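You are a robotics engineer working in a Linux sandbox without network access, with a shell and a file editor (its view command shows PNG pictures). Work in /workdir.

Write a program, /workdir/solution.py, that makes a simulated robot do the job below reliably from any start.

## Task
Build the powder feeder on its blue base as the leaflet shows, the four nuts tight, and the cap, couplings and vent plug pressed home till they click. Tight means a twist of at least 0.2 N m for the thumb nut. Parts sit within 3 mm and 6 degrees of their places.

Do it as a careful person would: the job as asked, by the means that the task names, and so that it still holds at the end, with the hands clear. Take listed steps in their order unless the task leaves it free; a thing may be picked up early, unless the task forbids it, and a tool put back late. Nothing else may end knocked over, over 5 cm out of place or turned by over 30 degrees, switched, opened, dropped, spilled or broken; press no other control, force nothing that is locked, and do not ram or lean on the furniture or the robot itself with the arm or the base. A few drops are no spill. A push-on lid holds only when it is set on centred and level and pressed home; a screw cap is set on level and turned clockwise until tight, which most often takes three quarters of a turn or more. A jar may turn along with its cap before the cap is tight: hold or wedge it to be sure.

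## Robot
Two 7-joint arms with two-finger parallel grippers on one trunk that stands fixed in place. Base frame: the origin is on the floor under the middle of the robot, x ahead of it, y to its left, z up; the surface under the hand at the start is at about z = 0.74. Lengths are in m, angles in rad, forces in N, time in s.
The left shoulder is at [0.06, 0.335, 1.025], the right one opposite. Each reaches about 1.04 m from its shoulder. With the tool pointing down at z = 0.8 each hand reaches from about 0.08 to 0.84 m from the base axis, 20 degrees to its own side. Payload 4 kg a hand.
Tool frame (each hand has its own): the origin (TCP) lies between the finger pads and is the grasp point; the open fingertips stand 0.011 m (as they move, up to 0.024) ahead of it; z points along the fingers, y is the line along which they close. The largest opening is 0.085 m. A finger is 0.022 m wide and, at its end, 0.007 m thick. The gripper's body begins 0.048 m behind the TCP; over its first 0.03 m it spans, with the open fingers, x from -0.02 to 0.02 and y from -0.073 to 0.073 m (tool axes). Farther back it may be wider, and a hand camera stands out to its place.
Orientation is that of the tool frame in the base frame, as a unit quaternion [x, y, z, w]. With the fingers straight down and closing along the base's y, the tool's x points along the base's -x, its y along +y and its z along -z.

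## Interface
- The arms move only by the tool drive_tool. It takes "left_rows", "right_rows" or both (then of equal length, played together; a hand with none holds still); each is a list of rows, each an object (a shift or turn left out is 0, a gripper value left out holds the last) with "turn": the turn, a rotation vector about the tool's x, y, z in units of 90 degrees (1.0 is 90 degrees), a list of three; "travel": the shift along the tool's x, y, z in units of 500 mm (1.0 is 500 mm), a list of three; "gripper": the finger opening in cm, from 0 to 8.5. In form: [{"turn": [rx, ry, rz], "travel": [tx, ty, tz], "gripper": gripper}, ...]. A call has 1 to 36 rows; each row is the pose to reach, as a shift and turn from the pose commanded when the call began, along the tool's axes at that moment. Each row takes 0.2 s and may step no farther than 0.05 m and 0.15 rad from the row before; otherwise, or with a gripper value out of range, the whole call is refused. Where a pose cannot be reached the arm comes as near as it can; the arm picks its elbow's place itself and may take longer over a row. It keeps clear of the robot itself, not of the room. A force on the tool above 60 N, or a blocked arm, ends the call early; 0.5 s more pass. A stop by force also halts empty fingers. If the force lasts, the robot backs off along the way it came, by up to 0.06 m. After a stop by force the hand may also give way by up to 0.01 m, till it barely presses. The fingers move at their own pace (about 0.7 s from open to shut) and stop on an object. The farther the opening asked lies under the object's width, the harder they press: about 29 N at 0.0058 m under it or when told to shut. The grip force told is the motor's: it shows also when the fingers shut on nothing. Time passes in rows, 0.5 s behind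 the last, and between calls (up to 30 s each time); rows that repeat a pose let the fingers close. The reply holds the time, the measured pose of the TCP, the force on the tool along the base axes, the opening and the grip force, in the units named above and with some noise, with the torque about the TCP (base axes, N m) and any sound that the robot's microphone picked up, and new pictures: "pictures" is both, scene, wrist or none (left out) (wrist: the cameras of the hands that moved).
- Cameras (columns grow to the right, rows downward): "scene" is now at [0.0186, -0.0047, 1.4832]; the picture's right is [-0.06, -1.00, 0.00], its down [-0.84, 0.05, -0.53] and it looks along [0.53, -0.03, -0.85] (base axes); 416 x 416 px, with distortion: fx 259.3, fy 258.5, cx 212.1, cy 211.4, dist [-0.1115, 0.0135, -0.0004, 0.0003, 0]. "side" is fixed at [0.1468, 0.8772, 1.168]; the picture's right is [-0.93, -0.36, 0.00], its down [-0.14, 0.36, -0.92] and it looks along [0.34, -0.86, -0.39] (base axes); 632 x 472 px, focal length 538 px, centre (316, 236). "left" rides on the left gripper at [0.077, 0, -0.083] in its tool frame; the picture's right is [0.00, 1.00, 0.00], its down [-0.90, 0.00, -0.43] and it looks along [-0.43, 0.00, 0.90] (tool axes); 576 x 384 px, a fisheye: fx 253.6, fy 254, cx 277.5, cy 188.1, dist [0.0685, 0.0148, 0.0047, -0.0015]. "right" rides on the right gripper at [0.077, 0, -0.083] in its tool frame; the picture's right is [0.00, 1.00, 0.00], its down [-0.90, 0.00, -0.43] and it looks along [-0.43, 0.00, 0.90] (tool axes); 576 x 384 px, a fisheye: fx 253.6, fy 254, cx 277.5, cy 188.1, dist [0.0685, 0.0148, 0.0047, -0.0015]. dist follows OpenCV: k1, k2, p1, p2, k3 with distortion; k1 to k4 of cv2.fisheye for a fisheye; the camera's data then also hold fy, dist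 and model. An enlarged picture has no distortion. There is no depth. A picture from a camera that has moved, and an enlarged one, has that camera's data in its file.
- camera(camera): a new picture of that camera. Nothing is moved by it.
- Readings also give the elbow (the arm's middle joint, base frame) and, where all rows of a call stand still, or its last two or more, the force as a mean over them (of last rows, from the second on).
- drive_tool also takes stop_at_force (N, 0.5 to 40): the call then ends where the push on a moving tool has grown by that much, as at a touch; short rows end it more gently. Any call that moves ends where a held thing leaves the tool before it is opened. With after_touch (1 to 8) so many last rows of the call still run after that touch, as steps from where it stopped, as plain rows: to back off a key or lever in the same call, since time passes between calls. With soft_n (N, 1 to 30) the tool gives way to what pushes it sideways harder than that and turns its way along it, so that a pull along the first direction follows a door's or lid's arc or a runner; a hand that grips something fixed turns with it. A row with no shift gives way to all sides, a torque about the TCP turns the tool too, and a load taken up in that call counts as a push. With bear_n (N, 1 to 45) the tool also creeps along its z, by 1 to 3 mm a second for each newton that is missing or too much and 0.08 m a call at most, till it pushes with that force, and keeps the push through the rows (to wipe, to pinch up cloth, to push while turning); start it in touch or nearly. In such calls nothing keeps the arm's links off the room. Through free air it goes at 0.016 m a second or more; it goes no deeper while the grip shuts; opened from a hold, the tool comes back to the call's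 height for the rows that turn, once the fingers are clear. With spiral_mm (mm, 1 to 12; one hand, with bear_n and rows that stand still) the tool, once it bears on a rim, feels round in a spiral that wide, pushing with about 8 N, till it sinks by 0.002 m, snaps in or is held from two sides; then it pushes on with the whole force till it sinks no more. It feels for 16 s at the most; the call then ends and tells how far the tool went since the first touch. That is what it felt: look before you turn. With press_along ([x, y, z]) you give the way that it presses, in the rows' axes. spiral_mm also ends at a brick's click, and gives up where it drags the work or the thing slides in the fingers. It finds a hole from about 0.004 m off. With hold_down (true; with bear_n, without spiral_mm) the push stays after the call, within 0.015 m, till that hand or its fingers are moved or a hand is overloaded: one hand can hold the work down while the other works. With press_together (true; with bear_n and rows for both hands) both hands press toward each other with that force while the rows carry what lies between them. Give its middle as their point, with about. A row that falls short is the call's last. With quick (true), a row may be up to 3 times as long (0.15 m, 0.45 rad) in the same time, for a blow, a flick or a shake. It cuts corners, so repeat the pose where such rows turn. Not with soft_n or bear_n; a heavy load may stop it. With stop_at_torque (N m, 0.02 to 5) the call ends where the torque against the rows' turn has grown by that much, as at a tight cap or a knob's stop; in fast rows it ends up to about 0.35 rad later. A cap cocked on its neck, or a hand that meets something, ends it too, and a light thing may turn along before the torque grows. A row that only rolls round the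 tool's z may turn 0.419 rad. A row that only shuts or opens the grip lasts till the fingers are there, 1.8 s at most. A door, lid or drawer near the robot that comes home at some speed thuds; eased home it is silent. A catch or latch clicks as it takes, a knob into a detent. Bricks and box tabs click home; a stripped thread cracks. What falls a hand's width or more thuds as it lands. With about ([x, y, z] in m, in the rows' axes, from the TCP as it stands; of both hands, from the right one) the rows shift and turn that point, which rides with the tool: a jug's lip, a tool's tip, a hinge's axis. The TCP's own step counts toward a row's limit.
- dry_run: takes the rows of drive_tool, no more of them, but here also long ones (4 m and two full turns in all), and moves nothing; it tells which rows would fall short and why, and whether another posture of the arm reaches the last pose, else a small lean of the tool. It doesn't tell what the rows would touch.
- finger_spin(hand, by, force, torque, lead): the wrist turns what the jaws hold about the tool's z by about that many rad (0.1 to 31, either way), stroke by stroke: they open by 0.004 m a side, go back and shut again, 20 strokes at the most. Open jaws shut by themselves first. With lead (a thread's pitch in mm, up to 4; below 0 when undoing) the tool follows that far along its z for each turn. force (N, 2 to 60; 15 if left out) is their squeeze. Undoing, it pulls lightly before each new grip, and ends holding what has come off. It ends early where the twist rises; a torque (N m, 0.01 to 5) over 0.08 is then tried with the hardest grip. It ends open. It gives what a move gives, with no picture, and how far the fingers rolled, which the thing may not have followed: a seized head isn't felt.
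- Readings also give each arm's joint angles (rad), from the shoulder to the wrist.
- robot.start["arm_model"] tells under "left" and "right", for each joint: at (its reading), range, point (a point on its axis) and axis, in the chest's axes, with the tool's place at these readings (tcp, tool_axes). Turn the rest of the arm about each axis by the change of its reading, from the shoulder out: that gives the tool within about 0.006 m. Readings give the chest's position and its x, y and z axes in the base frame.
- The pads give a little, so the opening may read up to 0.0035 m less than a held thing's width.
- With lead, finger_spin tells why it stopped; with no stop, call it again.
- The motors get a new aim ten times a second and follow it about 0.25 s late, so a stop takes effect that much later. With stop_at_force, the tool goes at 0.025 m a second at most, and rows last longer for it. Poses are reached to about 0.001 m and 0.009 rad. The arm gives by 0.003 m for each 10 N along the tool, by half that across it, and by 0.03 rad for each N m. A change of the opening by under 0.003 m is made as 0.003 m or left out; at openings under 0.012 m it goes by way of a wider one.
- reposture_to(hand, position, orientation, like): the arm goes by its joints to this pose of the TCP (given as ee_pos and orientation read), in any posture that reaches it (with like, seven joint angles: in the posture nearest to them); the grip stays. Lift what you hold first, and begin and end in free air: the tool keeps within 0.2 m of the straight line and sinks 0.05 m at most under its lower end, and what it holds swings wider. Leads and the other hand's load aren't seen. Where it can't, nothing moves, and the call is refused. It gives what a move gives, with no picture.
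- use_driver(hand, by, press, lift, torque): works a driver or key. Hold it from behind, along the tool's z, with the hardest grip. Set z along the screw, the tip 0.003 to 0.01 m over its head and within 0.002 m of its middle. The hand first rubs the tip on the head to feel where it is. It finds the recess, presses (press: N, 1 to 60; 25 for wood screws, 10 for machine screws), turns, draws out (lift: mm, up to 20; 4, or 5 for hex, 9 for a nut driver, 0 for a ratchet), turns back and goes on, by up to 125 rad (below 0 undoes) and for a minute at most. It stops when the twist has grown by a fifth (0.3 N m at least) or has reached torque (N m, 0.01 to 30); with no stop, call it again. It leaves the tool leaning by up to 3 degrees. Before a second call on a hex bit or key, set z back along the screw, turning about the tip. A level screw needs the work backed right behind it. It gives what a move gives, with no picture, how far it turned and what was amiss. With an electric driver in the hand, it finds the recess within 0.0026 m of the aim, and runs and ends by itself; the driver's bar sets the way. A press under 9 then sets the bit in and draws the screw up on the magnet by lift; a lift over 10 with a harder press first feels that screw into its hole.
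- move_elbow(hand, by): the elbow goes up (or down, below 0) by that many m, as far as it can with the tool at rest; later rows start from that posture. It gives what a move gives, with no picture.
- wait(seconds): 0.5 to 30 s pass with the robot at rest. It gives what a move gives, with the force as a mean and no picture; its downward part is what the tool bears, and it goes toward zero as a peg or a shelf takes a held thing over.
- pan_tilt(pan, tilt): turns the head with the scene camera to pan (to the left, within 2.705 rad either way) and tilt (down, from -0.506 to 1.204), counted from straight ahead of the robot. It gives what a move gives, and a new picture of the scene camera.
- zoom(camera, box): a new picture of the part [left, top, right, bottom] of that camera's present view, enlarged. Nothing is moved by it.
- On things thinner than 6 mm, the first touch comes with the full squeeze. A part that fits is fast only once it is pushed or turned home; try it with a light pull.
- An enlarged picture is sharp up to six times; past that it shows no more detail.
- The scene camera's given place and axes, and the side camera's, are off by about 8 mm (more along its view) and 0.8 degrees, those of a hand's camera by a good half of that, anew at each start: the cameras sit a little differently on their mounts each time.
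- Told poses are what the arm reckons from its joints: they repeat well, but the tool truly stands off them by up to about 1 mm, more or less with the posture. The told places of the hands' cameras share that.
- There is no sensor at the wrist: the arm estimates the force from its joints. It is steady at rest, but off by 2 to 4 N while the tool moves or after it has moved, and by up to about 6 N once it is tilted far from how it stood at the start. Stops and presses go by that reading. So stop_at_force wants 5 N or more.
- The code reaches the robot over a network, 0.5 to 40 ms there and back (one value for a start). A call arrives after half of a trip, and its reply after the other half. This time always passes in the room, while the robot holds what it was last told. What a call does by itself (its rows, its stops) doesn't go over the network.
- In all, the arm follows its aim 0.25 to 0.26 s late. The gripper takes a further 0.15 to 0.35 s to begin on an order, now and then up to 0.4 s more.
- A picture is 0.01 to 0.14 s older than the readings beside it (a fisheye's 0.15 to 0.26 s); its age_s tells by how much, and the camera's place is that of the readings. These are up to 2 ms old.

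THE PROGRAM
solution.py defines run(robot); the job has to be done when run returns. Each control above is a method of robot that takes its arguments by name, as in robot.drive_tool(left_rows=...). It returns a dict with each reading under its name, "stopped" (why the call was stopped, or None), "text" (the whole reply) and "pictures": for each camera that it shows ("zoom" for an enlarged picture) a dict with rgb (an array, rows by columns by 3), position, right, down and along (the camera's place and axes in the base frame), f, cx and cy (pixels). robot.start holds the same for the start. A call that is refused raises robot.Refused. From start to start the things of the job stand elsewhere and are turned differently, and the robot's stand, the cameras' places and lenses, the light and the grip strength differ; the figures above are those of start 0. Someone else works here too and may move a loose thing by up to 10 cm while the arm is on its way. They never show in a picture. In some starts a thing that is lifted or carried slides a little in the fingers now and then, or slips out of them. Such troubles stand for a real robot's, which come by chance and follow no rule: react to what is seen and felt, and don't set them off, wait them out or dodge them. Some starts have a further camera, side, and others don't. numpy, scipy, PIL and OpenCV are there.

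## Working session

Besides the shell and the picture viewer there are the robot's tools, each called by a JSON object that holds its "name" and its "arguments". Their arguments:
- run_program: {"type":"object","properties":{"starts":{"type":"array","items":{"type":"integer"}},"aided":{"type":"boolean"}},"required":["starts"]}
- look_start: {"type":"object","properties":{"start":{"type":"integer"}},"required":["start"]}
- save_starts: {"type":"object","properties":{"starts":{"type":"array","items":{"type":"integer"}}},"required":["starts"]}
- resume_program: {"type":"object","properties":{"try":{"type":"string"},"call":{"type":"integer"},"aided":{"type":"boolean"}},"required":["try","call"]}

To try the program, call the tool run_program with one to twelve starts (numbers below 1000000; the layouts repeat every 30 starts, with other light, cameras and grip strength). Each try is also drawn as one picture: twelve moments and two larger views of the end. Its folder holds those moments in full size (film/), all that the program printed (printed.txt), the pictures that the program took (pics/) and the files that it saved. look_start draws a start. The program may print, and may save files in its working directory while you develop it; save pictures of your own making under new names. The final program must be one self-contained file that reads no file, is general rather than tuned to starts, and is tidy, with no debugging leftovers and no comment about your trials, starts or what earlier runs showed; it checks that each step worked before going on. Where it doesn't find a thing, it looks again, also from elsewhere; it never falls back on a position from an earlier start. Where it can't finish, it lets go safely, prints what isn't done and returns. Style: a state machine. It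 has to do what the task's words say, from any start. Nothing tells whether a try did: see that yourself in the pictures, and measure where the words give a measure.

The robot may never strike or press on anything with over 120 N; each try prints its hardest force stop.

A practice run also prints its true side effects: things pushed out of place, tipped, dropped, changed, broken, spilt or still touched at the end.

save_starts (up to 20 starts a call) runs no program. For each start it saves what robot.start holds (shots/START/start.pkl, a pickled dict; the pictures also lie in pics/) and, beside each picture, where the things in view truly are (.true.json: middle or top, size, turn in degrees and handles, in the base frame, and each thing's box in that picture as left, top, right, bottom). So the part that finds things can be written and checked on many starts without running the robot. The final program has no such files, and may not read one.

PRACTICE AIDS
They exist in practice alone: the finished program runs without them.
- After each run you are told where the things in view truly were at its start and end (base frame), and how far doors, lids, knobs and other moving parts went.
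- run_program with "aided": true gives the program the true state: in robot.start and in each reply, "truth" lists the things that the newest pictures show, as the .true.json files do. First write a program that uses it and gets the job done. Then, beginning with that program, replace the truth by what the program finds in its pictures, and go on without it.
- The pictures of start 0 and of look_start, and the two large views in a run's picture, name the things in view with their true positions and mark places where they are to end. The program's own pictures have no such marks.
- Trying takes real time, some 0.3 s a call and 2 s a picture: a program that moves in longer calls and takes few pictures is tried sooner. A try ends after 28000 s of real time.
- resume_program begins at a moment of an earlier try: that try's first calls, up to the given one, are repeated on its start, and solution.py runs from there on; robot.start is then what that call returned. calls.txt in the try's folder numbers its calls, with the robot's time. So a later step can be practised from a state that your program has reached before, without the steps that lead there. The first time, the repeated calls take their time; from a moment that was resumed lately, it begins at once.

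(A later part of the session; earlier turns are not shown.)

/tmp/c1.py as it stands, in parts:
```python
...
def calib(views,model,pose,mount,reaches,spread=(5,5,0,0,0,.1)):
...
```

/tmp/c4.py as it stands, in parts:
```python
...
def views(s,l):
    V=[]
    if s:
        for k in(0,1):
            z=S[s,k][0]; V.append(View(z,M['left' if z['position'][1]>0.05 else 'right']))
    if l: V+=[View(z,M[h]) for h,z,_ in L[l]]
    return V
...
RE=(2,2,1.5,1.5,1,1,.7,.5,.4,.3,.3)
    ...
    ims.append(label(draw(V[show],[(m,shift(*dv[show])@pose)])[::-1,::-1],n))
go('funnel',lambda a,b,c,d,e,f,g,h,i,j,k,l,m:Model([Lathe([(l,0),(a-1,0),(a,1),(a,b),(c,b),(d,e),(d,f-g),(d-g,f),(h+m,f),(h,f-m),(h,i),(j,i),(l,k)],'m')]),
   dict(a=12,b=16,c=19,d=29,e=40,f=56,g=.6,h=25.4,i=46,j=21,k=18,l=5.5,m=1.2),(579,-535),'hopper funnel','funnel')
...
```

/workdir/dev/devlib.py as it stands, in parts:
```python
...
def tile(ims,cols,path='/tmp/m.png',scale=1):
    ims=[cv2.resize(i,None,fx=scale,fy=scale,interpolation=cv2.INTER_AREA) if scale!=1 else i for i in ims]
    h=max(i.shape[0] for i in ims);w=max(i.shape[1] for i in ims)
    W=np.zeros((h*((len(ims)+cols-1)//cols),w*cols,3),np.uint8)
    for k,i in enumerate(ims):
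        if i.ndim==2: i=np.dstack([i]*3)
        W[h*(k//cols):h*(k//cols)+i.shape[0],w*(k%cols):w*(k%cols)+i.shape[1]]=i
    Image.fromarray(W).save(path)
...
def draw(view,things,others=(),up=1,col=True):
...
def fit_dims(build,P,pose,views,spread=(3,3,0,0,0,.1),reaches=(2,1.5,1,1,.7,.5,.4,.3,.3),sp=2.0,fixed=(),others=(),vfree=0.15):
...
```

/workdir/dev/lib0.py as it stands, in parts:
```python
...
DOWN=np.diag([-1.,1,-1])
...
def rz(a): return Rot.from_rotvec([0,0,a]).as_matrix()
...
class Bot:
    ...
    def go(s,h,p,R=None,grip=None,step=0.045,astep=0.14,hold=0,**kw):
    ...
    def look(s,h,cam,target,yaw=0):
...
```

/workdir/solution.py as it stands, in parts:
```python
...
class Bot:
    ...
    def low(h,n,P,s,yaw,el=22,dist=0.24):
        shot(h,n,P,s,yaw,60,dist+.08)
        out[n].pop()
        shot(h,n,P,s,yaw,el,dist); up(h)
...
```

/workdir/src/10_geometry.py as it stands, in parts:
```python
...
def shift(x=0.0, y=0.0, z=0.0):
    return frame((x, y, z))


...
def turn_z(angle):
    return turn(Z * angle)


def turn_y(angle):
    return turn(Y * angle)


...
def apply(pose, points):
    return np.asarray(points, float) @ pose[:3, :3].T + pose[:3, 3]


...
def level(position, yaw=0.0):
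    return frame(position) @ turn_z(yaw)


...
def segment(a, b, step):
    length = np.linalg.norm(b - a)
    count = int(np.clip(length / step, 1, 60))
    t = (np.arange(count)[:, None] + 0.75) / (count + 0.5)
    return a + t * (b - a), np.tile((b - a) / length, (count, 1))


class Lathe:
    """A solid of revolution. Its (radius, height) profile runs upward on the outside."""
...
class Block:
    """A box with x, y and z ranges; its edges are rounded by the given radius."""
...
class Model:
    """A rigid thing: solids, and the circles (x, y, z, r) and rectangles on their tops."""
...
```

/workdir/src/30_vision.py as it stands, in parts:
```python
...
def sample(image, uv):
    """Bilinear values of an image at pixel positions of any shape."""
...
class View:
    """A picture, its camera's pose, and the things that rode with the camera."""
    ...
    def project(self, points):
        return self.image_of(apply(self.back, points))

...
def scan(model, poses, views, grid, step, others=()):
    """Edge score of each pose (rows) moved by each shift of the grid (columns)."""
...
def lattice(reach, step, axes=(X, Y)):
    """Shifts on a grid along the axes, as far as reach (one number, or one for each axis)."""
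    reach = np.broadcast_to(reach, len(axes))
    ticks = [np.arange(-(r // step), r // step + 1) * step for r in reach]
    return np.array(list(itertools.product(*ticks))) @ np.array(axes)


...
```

View /tmp/m.png

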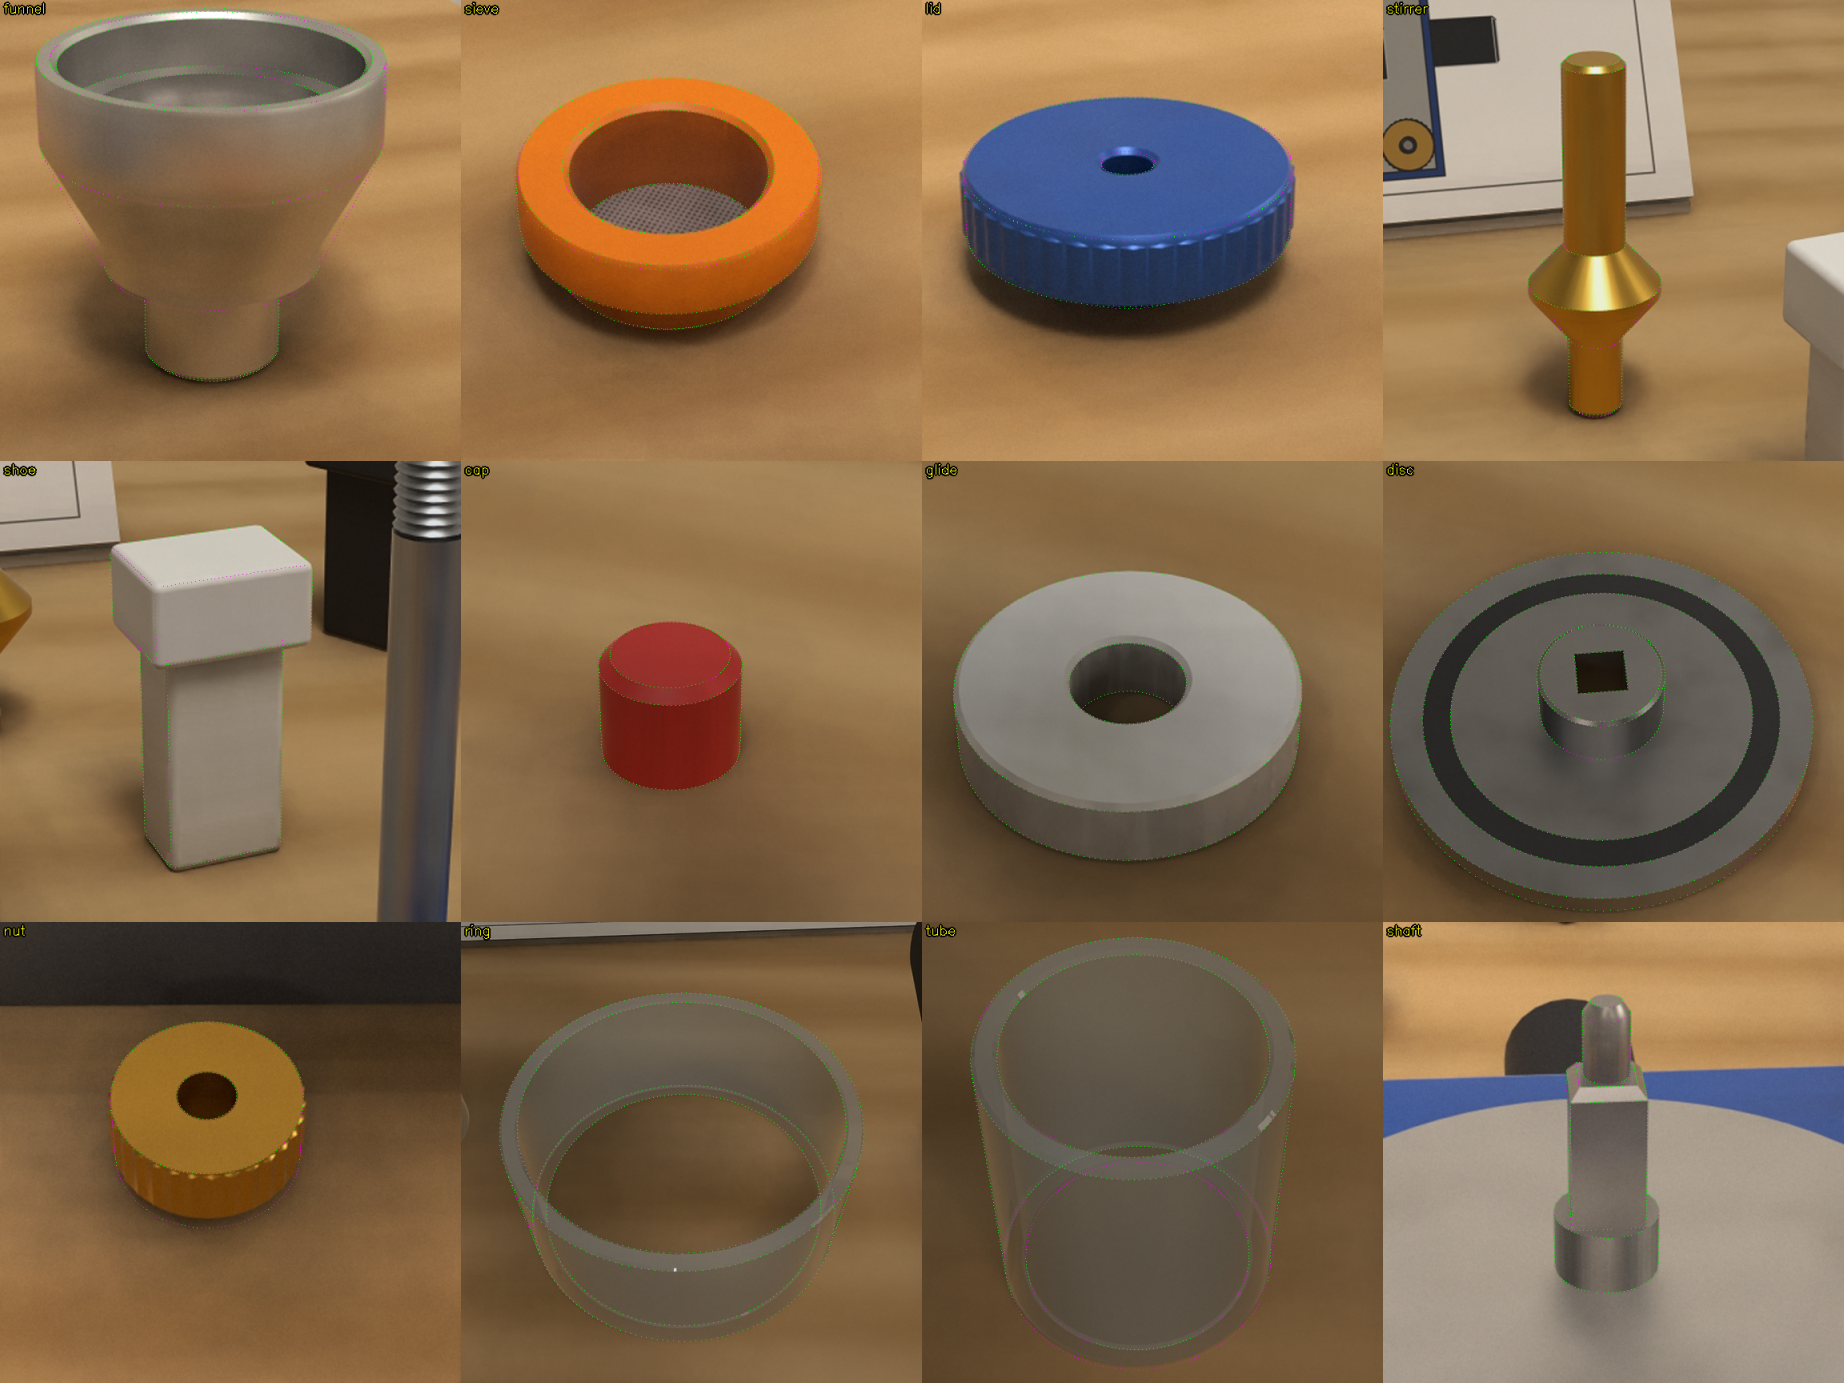

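```bash
cd /workdir
python3 - <<'E'
import json,glob,pickle,numpy as np
d=pickle.load(open('shots/0/start.pkl','rb'));m=d['arm_model']['left'];P=np.array(m['point'])
print(np.linalg.norm(P[3]-P[1]),np.linalg.norm(P[5]-P[3]),np.linalg.norm(np.array(m['tcp'])-P[5]))
S={'l':np.array([.06,.335]),'r':np.array([.06,-.335])}
for s in range(30):
    T={}
    for f in glob.glob(f'shots/{s}/pics/*.true.json'):
        for t in json.load(open(f))['things']: T[(t['name'],tuple(t['centre']))]=t
    b=[t for k,t in T.items() if 'base' in k[0]][0]; a=np.radians(b['yaw']); R=np.array([[np.cos(a),-np.sin(a)],[np.sin(a),np.cos(a)]])
    c=np.array(b['centre'][:2])-R@[.018,0]
    D=lambda p:[int(1000*np.linalg.norm(p-S[k])) for k in 'lr']
    far=[(t['name'].split()[-1],min(D(np.array(t['centre'][:2])))) for t in T.values() if min(D(np.array(t['centre'][:2])))>700]
    print(s,'centre',D(c),'hopper',D(c+R@[0,.03]),'stud',max(min(D(c+R@[i*.054,j*.054])) for i in(-1,1) for j in(-1,1)),far)
E
cat dev/lib0.py > solution.py; cat >> solution.py <<'E'
import pickle
def run(robot):
    b=Bot(robot); out=[]
    b.go('right',[0.45,-0.12,0.93],DOWN)
    P=np.array([0.43,-0.12,1.0])
    b.go('left',[0.42,0.3,1.04],rz(1.5)@DOWN)
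    b.go('left',[0.42,0.3,1.04],rz(3.0)@DOWN)
    b.go('left',[0.42,0.3,1.04],rz(4.0)@DOWN)
    b.look('left',P+[0,0.42,0.08],P,-np.pi/2)
    for yaw in (0,-np.pi/2):
        b.go('right',None,rz(yaw)@DOWN)
        for g in ((0.085,) if yaw==0 else (0.085,0.05,0.028,0.0)):
            b.go('right',None,grip=g); r=robot.wait(seconds=0.5); b.last=r
            z=robot.zoom(camera='left',box=[205,115,350,260])['pictures']['zoom']
            z2=robot.zoom(camera='right',box=[180,130,380,330])['pictures']['zoom']
            out.append((z,z2,r['right_grip_width']))
    pickle.dump(out,open('hand.pkl','wb'))
E
```

```text
0.4207934528958358 0.3145054212569316 0.30950003231017603
0 centre [552, 413] hopper [527, 429] stud 487 []
1 centre [612, 651] hopper [639, 675] stud 668 [('funnel', 744), ('sieve', 796)]
2 centre [529, 644] hopper [557, 666] stud 602 [('funnel', 822)]
3 centre [645, 586] hopper [669, 613] stud 660 [('shoe', 775), ('tube', 728), ('nut', 721)]
4 centre [549, 672] hopper [525, 646] stud 625 [('funnel', 747), ('sieve', 725)]
5 centre [593, 709] hopper [621, 732] stud 663 [('shoe', 733), ('funnel', 752), ('cone', 733), ('sieve', 806)]
6 centre [627, 569] hopper [651, 595] stud 642 [('shoe', 704)]
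7 centre [532, 477] hopper [512, 497] stud 539 []
8 centre [651, 597] hopper [675, 623] stud 666 [('funnel', 718), ('lid', 751)]
9 centre [404, 538] hopper [382, 519] stud 480 []
10 centre [616, 678] hopper [643, 702] stud 688 [('shoe', 744), ('funnel', 772), ('lid', 765)]
11 centre [592, 500] hopper [575, 472] stud 570 []
12 centre [374, 586] hopper [350, 603] stud 449 []
13 centre [565, 575] hopper [586, 561] stud 601 []
14 centre [639, 714] hopper [613, 688] stud 713 [('ring', 727), ('shoe', 774), ('funnel', 778)]
15 centre [541, 562] hopper [567, 584] stud 569 [('lid', 735)]
16 centre [504, 553] hopper [490, 524] stud 577 [('shoe', 743)]
17 centre [639, 708] hopper [637, 733] stud 700 [('cap', 748), ('nut', 708)]
18 centre [651, 619] hopper [673, 647] stud 658 [('shoe', 733), ('shoe', 741), ('sieve', 745)]
19 centre [451, 457] hopper [432, 436] stud 463 []
20 centre [443, 627] hopper [469, 649] stud 518 [('funnel', 716)]
21 centre [662, 670] hopper [688, 695] stud 690 [('ring', 707), ('shoe', 770), ('sieve', 861)]
22 centre [601, 749] hopper [629, 772] stud 670 [('shoe', 766), ('shoe', 721), ('cap', 836)]
23 centre [556, 616] hopper [584, 636] stud 614 []
24 centre [679, 650] hopper [705, 676] stud 704 [('ring', 712), ('shoe', 807), ('sieve', 790)]
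25 centre [509, 678] hopper [537, 700] stud 580 [('shoe', 731)]
26 centre [622, 744] hopper [614, 763] stud 691 []
27 centre [521, 606] hopper [539, 588] stud 596 []
28 centre [551, 587] hopper [534, 605] stud 604 [('shoe', 753), ('cap', 704)]
29 centre [492, 617] hopper [516, 607] stud 567 [('funnel', 768), ('sieve', 743), ('lid', 750)]
```

{"name": "run_program", "arguments": {"starts": [0]}}

```text
start 0: the program ran to its end; ended at 26 s after 27 calls; force stops 0; side effects: none; picture: runs/009_start0/film.png
truly, at the start (base frame, m): feeder drive base middle [0.418, -0.099, 0.793], turned 4.0 degrees; glide ring middle [0.378, 0.251, 0.745], turned 87.0 degrees; metering disc middle [0.336, 0.384, 0.749], turned -155.0 degrees; chamber ring middle [0.514, 0.247, 0.766], turned 96.0 degrees; chamber cover middle [0.484, 0.071, 0.756], turned -84.0 degrees; white spreader shoe middle [0.549, -0.036, 0.767], turned 12.0 degrees; black suction shoe middle [0.638, -0.089, 0.767], turned 132.0 degrees; hopper funnel middle [0.579, -0.536, 0.768], turned 176.0 degrees; stirrer cone middle [0.603, 0.004, 0.776], turned -147.0 degrees; sight tube middle [0.547, 0.363, 0.768], turned -105.0 degrees; powder sieve middle [0.457, -0.507, 0.75], turned -44.0 degrees; hopper lid middle [0.711, -0.313, 0.75], turned 27.0 degrees; red hub cap middle [0.31, 0.04, 0.747], turned -86.0 degrees; thumb nut middle [0.47, -0.305, 0.747], turned -135.0 degrees; thumb nut middle [0.307, -0.241, 0.747], turned 141.0 degrees; thumb nut middle [0.289, -0.161, 0.747], turned -4.0 degrees
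truly, at the end (base frame, m): feeder drive base middle [0.418, -0.099, 0.793], turned 4.0 degrees; glide ring middle [0.378, 0.251, 0.745], turned 87.0 degrees; metering disc middle [0.336, 0.384, 0.749], turned -155.0 degrees; chamber ring middle [0.514, 0.247, 0.766], turned 96.0 degrees; chamber cover middle [0.484, 0.071, 0.756], turned -84.0 degrees; white spreader shoe middle [0.549, -0.036, 0.767], turned 12.0 degrees; black suction shoe middle [0.638, -0.089, 0.767], turned 132.0 degrees; hopper funnel middle [0.579, -0.536, 0.768], turned 176.0 degrees; stirrer cone middle [0.603, 0.004, 0.776], turned -147.0 degrees; sight tube middle [0.547, 0.363, 0.768], turned -105.0 degrees; powder sieve middle [0.457, -0.507, 0.75], turned -44.0 degrees; hopper lid middle [0.711, -0.313, 0.75], turned 27.0 degrees; red hub cap middle [0.31, 0.04, 0.747], turned -86.0 degrees; thumb nut middle [0.47, -0.305, 0.747], turned -135.0 degrees; thumb nut middle [0.307, -0.241, 0.747], turned 141.0 degrees; thumb nut middle [0.289, -0.161, 0.747], turned -4.0 degrees
```

```bash
cd /workdir; cat > /tmp/c5.py <<'E'
exec(open('/workdir/dev/devlib.py').read())
M=pickle.load(open('/workdir/dev/mount0.pkl','rb'))
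H=pickle.load(open(glob.glob('/workdir/runs/009*/hand.pkl')[0],'rb'))
ims=[]
for k,(z,z2,g) in enumerate(H):
    v=View(z,M['left']); T=View(z2).tool
    res=.35; a=np.arange(-110,110,res); zz=np.arange(-200,40,res); A,ZZ=np.meshgrid(a,zz)
    P=np.dstack([A,0*A,ZZ]) if k==0 else np.dstack([0*A,A,ZZ])
    im=sample(v.rgb,v.project(apply(T,P))); im=(255*(im/255.)**.55).astype(np.uint8)
    for t in range(-100,101,20):
        for s in range(-200,41,20): cv2.drawMarker(im,(int((t+110)/res),int((s+200)/res)),(255,0,0),cv2.MARKER_CROSS,7,1)
        cv2.putText(im,str(t),(int((t+110)/res)-10,12),0,.4,(255,255,0),1)
    for s in range(-200,41,20): cv2.putText(im,str(s),(0,int((s+200)/res)+4),0,.4,(255,255,0),1)
    ims.append(im)
tile([ims[0],ims[1],ims[3]],3)
E
python3 /tmp/c5.py
```

```text
(no output)
```

View /tmp/m.png

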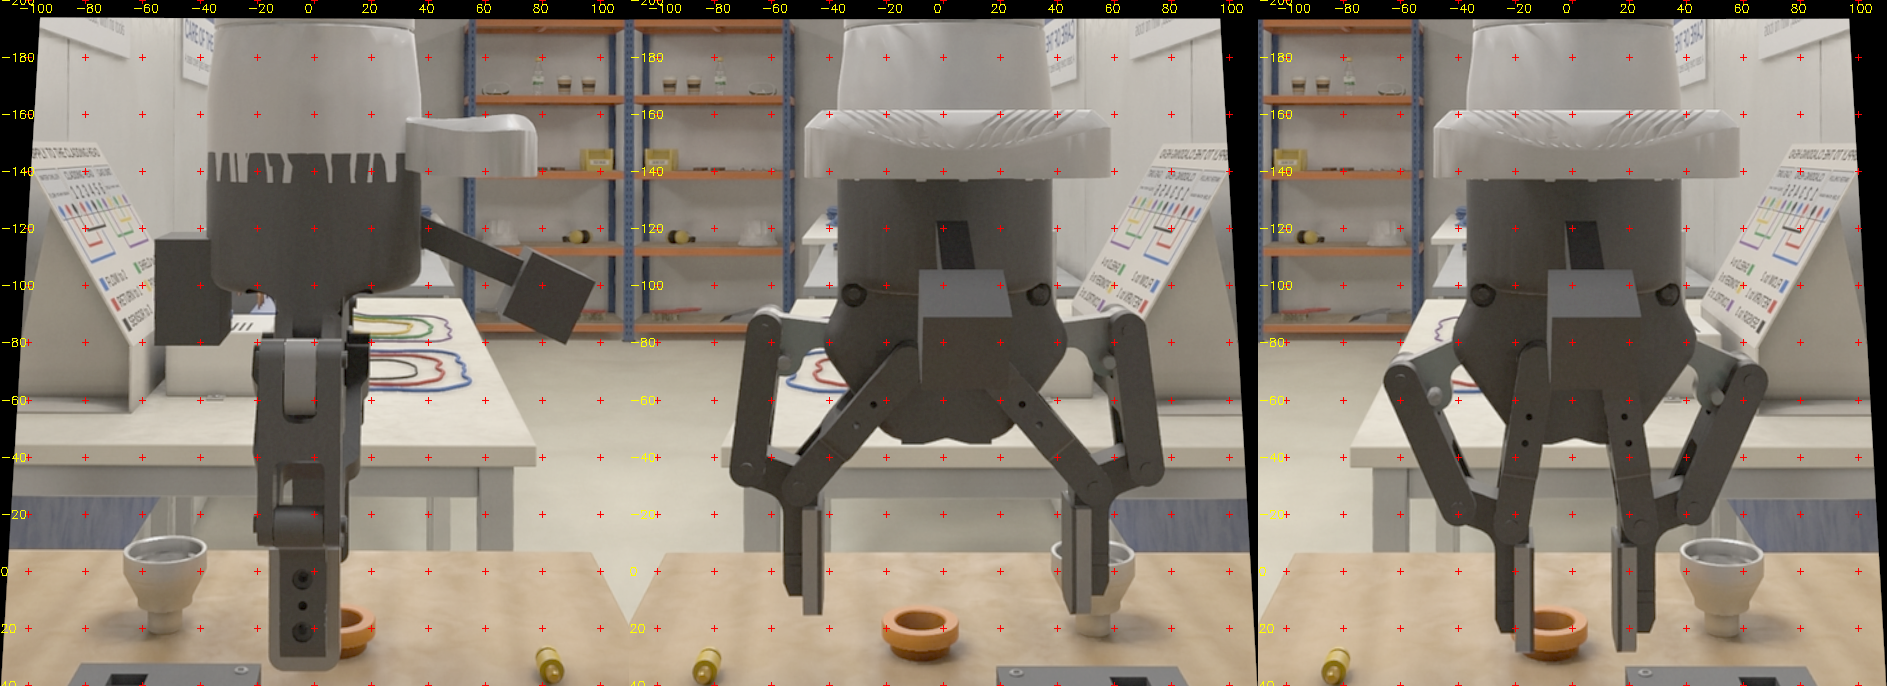

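```bash
cd /workdir
cat > /tmp/c6.py <<'E'
exec(open('/tmp/c4.py').read().split("go('funnel'")[0])
D=pickle.load(open('/workdir/runs/007_start0/calib.pkl','rb'))
class Wire:
    clear=True
    def __init__(s,segs): s.segs=np.array(segs,float)
    def edges(s,eye,step): return [segment(a,b,step) for a,b in s.segs]
def pads(w,tip,t=6.6,L=37.5,x=11,cy=0,cx=0):
    segs=[]
    for s in(-1,1):
        y0,y1=cy+s*w/2,cy+s*(w/2+t)
        segs+=[[(cx+x,y0,tip-L),(cx+x,y0,tip-5)],[(cx+x,y1,tip-L),(cx+x,y1,tip-5)],[(cx+x,y0,tip-L),(cx+x,y1,tip-L)],[(cx+x-1.1,y0,tip-1.4),(cx+x-1.1,y1,tip-1.4)]]
        if w>20: segs+=[[(cx-x,y0,tip-L+12),(cx-x,y0,tip-5)],[(cx-x+5,y0,tip),(cx+x-5,y0,tip)]]
    return Model([Wire(segs)])
for h in('left','right'):
  for d in D:
    if d['name']=='fingers' and d['h']==h:
        v=View(d['zoom'],M[h]); g=d['g']*1000; print(h,g,end=' ')
        tip=11+np.sqrt(57.15**2-(g/2-5)**2)-np.sqrt(57.15**2-37.6**2)
        P,pose,m,dv=fit_dims(pads,dict(w=g,tip=tip,t=6.6,L=37.5,x=11,cy=0,cx=0),v.tool,[v],spread=(0,)*6,fixed=('x',)+(('cx',) if g<20 else ()),reaches=RE,vfree=1e-3)
        if h=='left' and g in(85.2,28.4): ims.append(draw(v,[(m,pose)],up=2)[200:800,:1152 if g>50 else 1152])
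tile(ims,1)
ims.clear()
def rack(a,b,h,y1,x1,dx,r1,y2,xa,ra,xb,rb,xc,xd,sw,sl):
    return Model([Block((-a,a),(-b,b),(0,h),'m')],circles=[(y1,x1+k*dx,h,r1) for k in(-1,0,1)]+[(y2,xa,h,ra),(y2,xb,h,rb)],slots=[(y2,xc,h,sl,sw),(y2,xd,h,sl,sw)])
V=views('rack','rack')
pose=level((565,-308,740),0); P=dict(a=55,b=115,h=22,y1=-30,x1=0,dx=52,r1=4.5,y2=22,xa=80,ra=12.5,xb=25,rb=5.6,xc=-25,xd=-80,sw=16,sl=22)
m=rack(**P); g=lattice(20,2); ys=np.arange(-8,9,2)*DEG
sc=scan(m,[pose@turn_z(y) for y in ys],V[:1],g,3); i,j=np.unravel_index(sc.argmax(),sc.shape); pose=shift(*g[j])@pose@turn_z(ys[i])
P,pose,m,dv=fit_dims(rack,P,pose,V,reaches=(8,8,6,6,4,4,3)+RE,sp=5)
a=draw(V[1],[(m,pose)])
def coupling(a,b,c,d,e,f,g,h,i,j):
    return Model([Lathe([(0,0),(a-j,0),(a,j*1.5),(a,b),(c,b),(c,d),(e,i),(e,f),(h,f),(h,g),(0,g)],'m')])
def lie(xy,az,r,dip=0): return level((*xy,740+r),az*DEG)@turn_y((90-dip)*DEG)
def gl(n,b,P,xy,az,r,s,l,dip=0):
    V=views(s,l); m=b(**P); g=lattice(14,1); ps=[lie(xy,az+d,r,dip) for d in range(-12,13,4)]
    sc=scan(m,ps,V,g,1.5); i,j=np.unravel_index(sc.argmax(),sc.shape); pose=shift(*g[j])@ps[i]
    P,pose,m,dv=fit_dims(b,P,pose,V,reaches=RE,vfree=.3,spread=(3,3,1,.1,.1,.1)); print('  axis',pose[:3,2],np.degrees(np.arcsin(pose[2,2])))
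    return [draw(v,[(m,shift(*d)@pose)],up=2)[300:876,250:826] for v,d in zip(V,dv)]
PC=dict(a=4,b=10,c=8.5,d=25,e=7,f=29,g=32,h=8.5,i=26,j=1)
b=gl('yellow',coupling,PC,(325,-445),-90,8.5,'yellow','yellow')
c=gl('green',coupling,PC,(283,-212),67,8.5,'green',None)
d=gl('vent',lambda a,b,c,d,e,g,j:Model([Lathe([(0,0),(a-j,0),(a,j*1.5),(a,b),(c,b),(c,d),(e,g),(0,g)],'m')]),dict(a=4,b=9,c=9,d=20,e=6.5,g=23,j=1),(433,-384),58,9,'vent','vent')
tile([a,b[0],b[2],c[0],d[0],d[2]],3,'/tmp/m2.png')
E
python3 /tmp/c6.py
```

```text
left 85.2 {'w': 85.78, 'tip': 10.85, 't': 6.68, 'L': 37.36, 'x': 11.0, 'cy': -0.29, 'cx': -0.39} [504.24  70.84 929.53] -179.87 sup [0.85]
left 50.4 {'w': 50.69, 'tip': 21.07, 't': 6.68, 'L': 37.46, 'x': 11.0, 'cy': -0.22, 'cx': -0.49} [504.24  70.85 929.43] -179.86 sup [0.99]
left 28.400000000000002 {'w': 28.58, 'tip': 23.87, 't': 6.67, 'L': 37.45, 'x': 11.0, 'cy': -0.21, 'cx': -0.53} [504.24  70.84 929.43] -179.87 sup [0.97]
left 16.400000000000002 {'w': 16.33, 'tip': 23.59, 't': 6.61, 'L': 37.09, 'x': 11.0, 'cy': -0.22, 'cx': 0.0} [504.24  70.85 929.43] -179.86 sup [0.96]
left 0.0 {'w': -0.0, 'tip': 23.22, 't': 6.58, 'L': 37.06, 'x': 11.0, 'cy': 0.67, 'cx': 0.0} [504.24  70.85 929.43] -179.86 sup [0.78]
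right 85.2 {'w': 85.4, 'tip': 12.49, 't': 6.57, 'L': 37.25, 'x': 11.0, 'cy': -0.32, 'cx': 0.07} [505.33  71.07 930.24] 179.92 sup [0.79]
right 50.4 {'w': 50.52, 'tip': 22.65, 't': 6.68, 'L': 37.1, 'x': 11.0, 'cy': -0.29, 'cx': -0.27} [505.33  71.07 930.34] 179.91 sup [0.96]
right 28.400000000000002 {'w': 28.34, 'tip': 25.09, 't': 6.63, 'L': 37.1, 'x': 11.0, 'cy': -0.3, 'cx': 0.06} [505.33  71.18 930.34] 179.91 sup [0.97]
right 16.400000000000002 {'w': 16.3, 'tip': 25.73, 't': 6.65, 'L': 37.09, 'x': 11.0, 'cy': -0.3, 'cx': 0.0} [505.33  71.18 930.34] 179.91 sup [0.96]
right 0.0 {'w': 0.0, 'tip': 25.45, 't': 6.6, 'L': 37.14, 'x': 11.0, 'cy': 0.56, 'cx': 0.0} [505.33  71.18 930.34] 179.91 sup [0.78]
{'a': 54.96, 'b': 114.85, 'h': 23.23, 'y1': -31.97, 'x1': -1.94, 'dx': 54.01, 'r1': 7.96, 'y2': 22.03, 'xa': 77.93, 'ra': 12.43, 'xb': 24.9, 'rb': 6.03, 'xc': -23.12, 'xd': -77.11, 'sw': 13.82, 'sl': 22.03} [ 556.05 -309.71  740.  ] 0.23 sup [0.63 0.74 0.71 0.68 0.73]
{'a': 3.87, 'b': 10.18, 'c': 7.97, 'd': 24.3, 'e': 7.32, 'f': 28.29, 'g': 31.29, 'h': 7.38, 'i': 25.21, 'j': 0.8} [ 320.5  -442.32  746.79] 95.19 sup [0.84 0.82 0.84]
  axis [ 0.02 -1.   -0.  ] -0.06088747599757441
{'a': 3.84, 'b': 8.88, 'c': 7.88, 'd': 25.21, 'e': 7.35, 'f': 29.69, 'g': 32.21, 'h': 7.34, 'i': 26.17, 'j': 1.5} [ 278.94 -213.85  748.69] 65.85 sup [0.34 0.74]
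  axis [0.38 0.92 0.  ] 0.1689527456150121
{'a': 3.91, 'b': 9.02, 'c': 8.92, 'd': 20.1, 'e': 5.88, 'g': 23.05, 'j': 1.24} [ 431.32 -388.8   747.94] 57.91 sup [0.91 0.9  0.87]
  axis [0.55 0.84 0.  ] 0.1387410518770942
```

View /tmp/m.png

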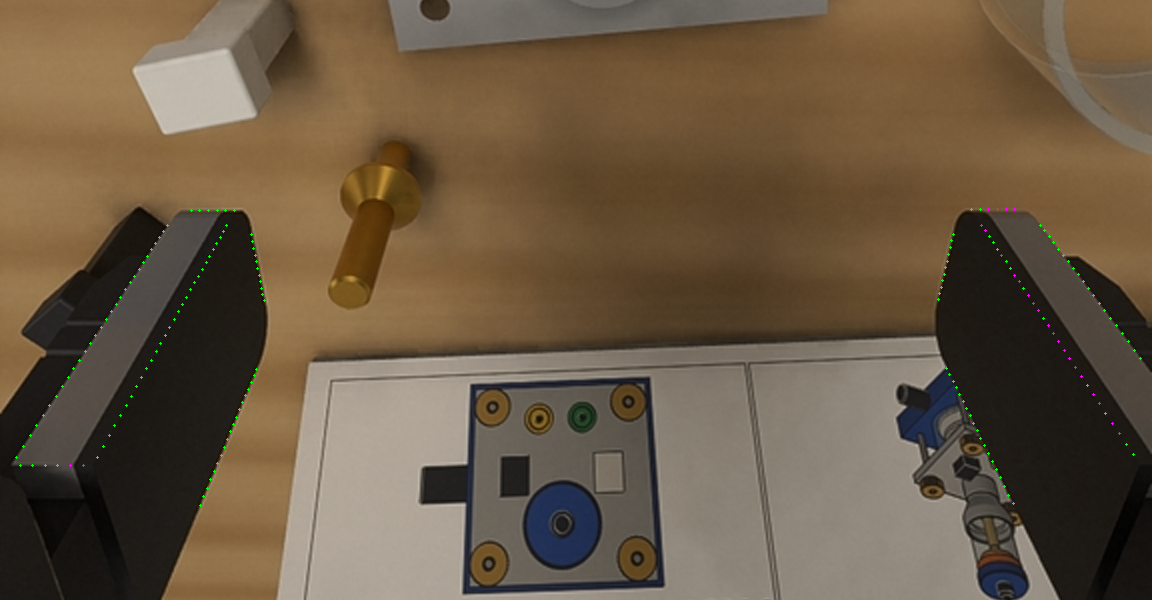

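View /tmp/m2.png

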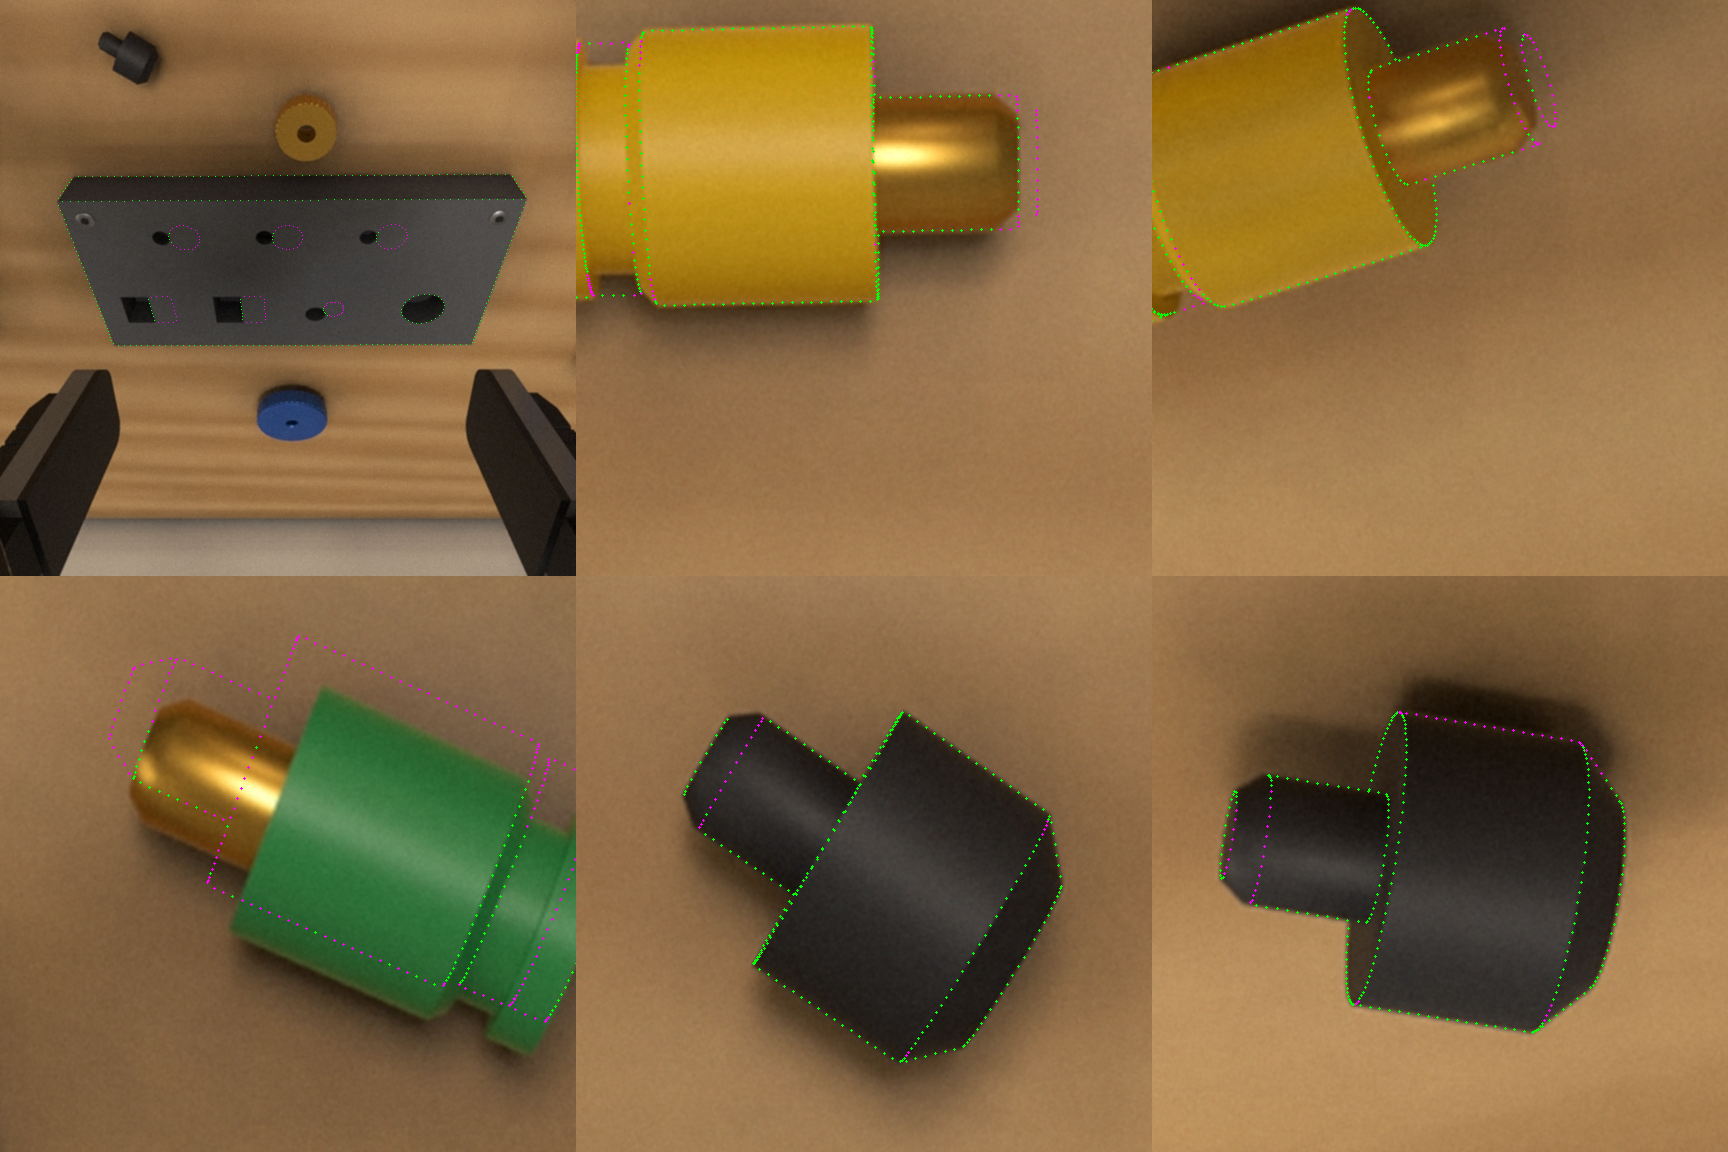

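```bash
cd /workdir
cat > /tmp/c7.py <<'E'
s=open('/tmp/c6.py').read()
exec(open('/tmp/c4.py').read().split("go('funnel'")[0])
exec(s[s.index('def rack'):s.index("V=views('rack'")]); exec(s[s.index('def coupling'):s.index("PC=")])
V=views('rack','rack')
P=dict(a=55,b=115,h=24,y1=-32,x1=-14.5,dx=54,r1=4.5,y2=22,xa=78,ra=12.5,xb=13,rb=5.6,xc=-38,xd=-92,sw=16,sl=22)
P,pose,m,dv=fit_dims(rack,P,level((556,-309.7,739.3),.23*DEG),V,reaches=(3,)+RE,sp=5,spread=(3,3,2,0,0,.1))
def coupling(a,b,c,d,e,f,g,h,i,j,k):
    return Model([Lathe([(0,0),(a-j,0),(a,j*1.5),(a,b),(c,b),(c,d),(k,i),(e,i),(e,f),(h,f),(h,g),(0,g)],'m')])
PC=dict(a=3.9,b=9,c=8,d=23,e=6,f=27.3,g=30.3,h=7.5,i=24,j=1.2,k=7)
b=gl('yellow',coupling,PC,(320,-443),-89,7,'yellow','yellow')
c=gl('green',coupling,PC,(282,-214),67,7,'green',None)
tile([b[0],b[2],c[1]],3,scale=.7)
E
python3 /tmp/c7.py
```

```text
{'a': 54.96, 'b': 114.84, 'h': 23.31, 'y1': -31.96, 'x1': -14.06, 'dx': 53.98, 'r1': 4.26, 'y2': 22.02, 'xa': 77.92, 'ra': 12.43, 'xb': 13.33, 'rb': 4.8, 'xc': -38.07, 'xd': -92.03, 'sw': 16.07, 'sl': 21.91} [ 556.06 -309.71  739.94] 0.23 sup [0.89 0.94 0.92 0.93 0.94]
{'a': 3.87, 'b': 9.01, 'c': 7.99, 'd': 23.15, 'e': 5.91, 'f': 27.12, 'g': 30.14, 'h': 7.41, 'i': 24.12, 'j': 0.86, 'k': 7.01} [ 320.66 -443.53  746.41] -88.43 sup [0.89 0.88 0.91]
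  axis [ 0.02 -1.    0.  ] 0.01957328824463866
{'a': 3.88, 'b': 9.02, 'c': 8.0, 'd': 23.18, 'e': 5.96, 'f': 27.2, 'g': 30.23, 'h': 7.46, 'i': 24.16, 'j': 0.92, 'k': 6.96} [ 281.66 -213.4   745.36] -109.67 sup [0.91 0.92]
  axis [ 0.39  0.92 -0.  ] -0.12118395423365005
```

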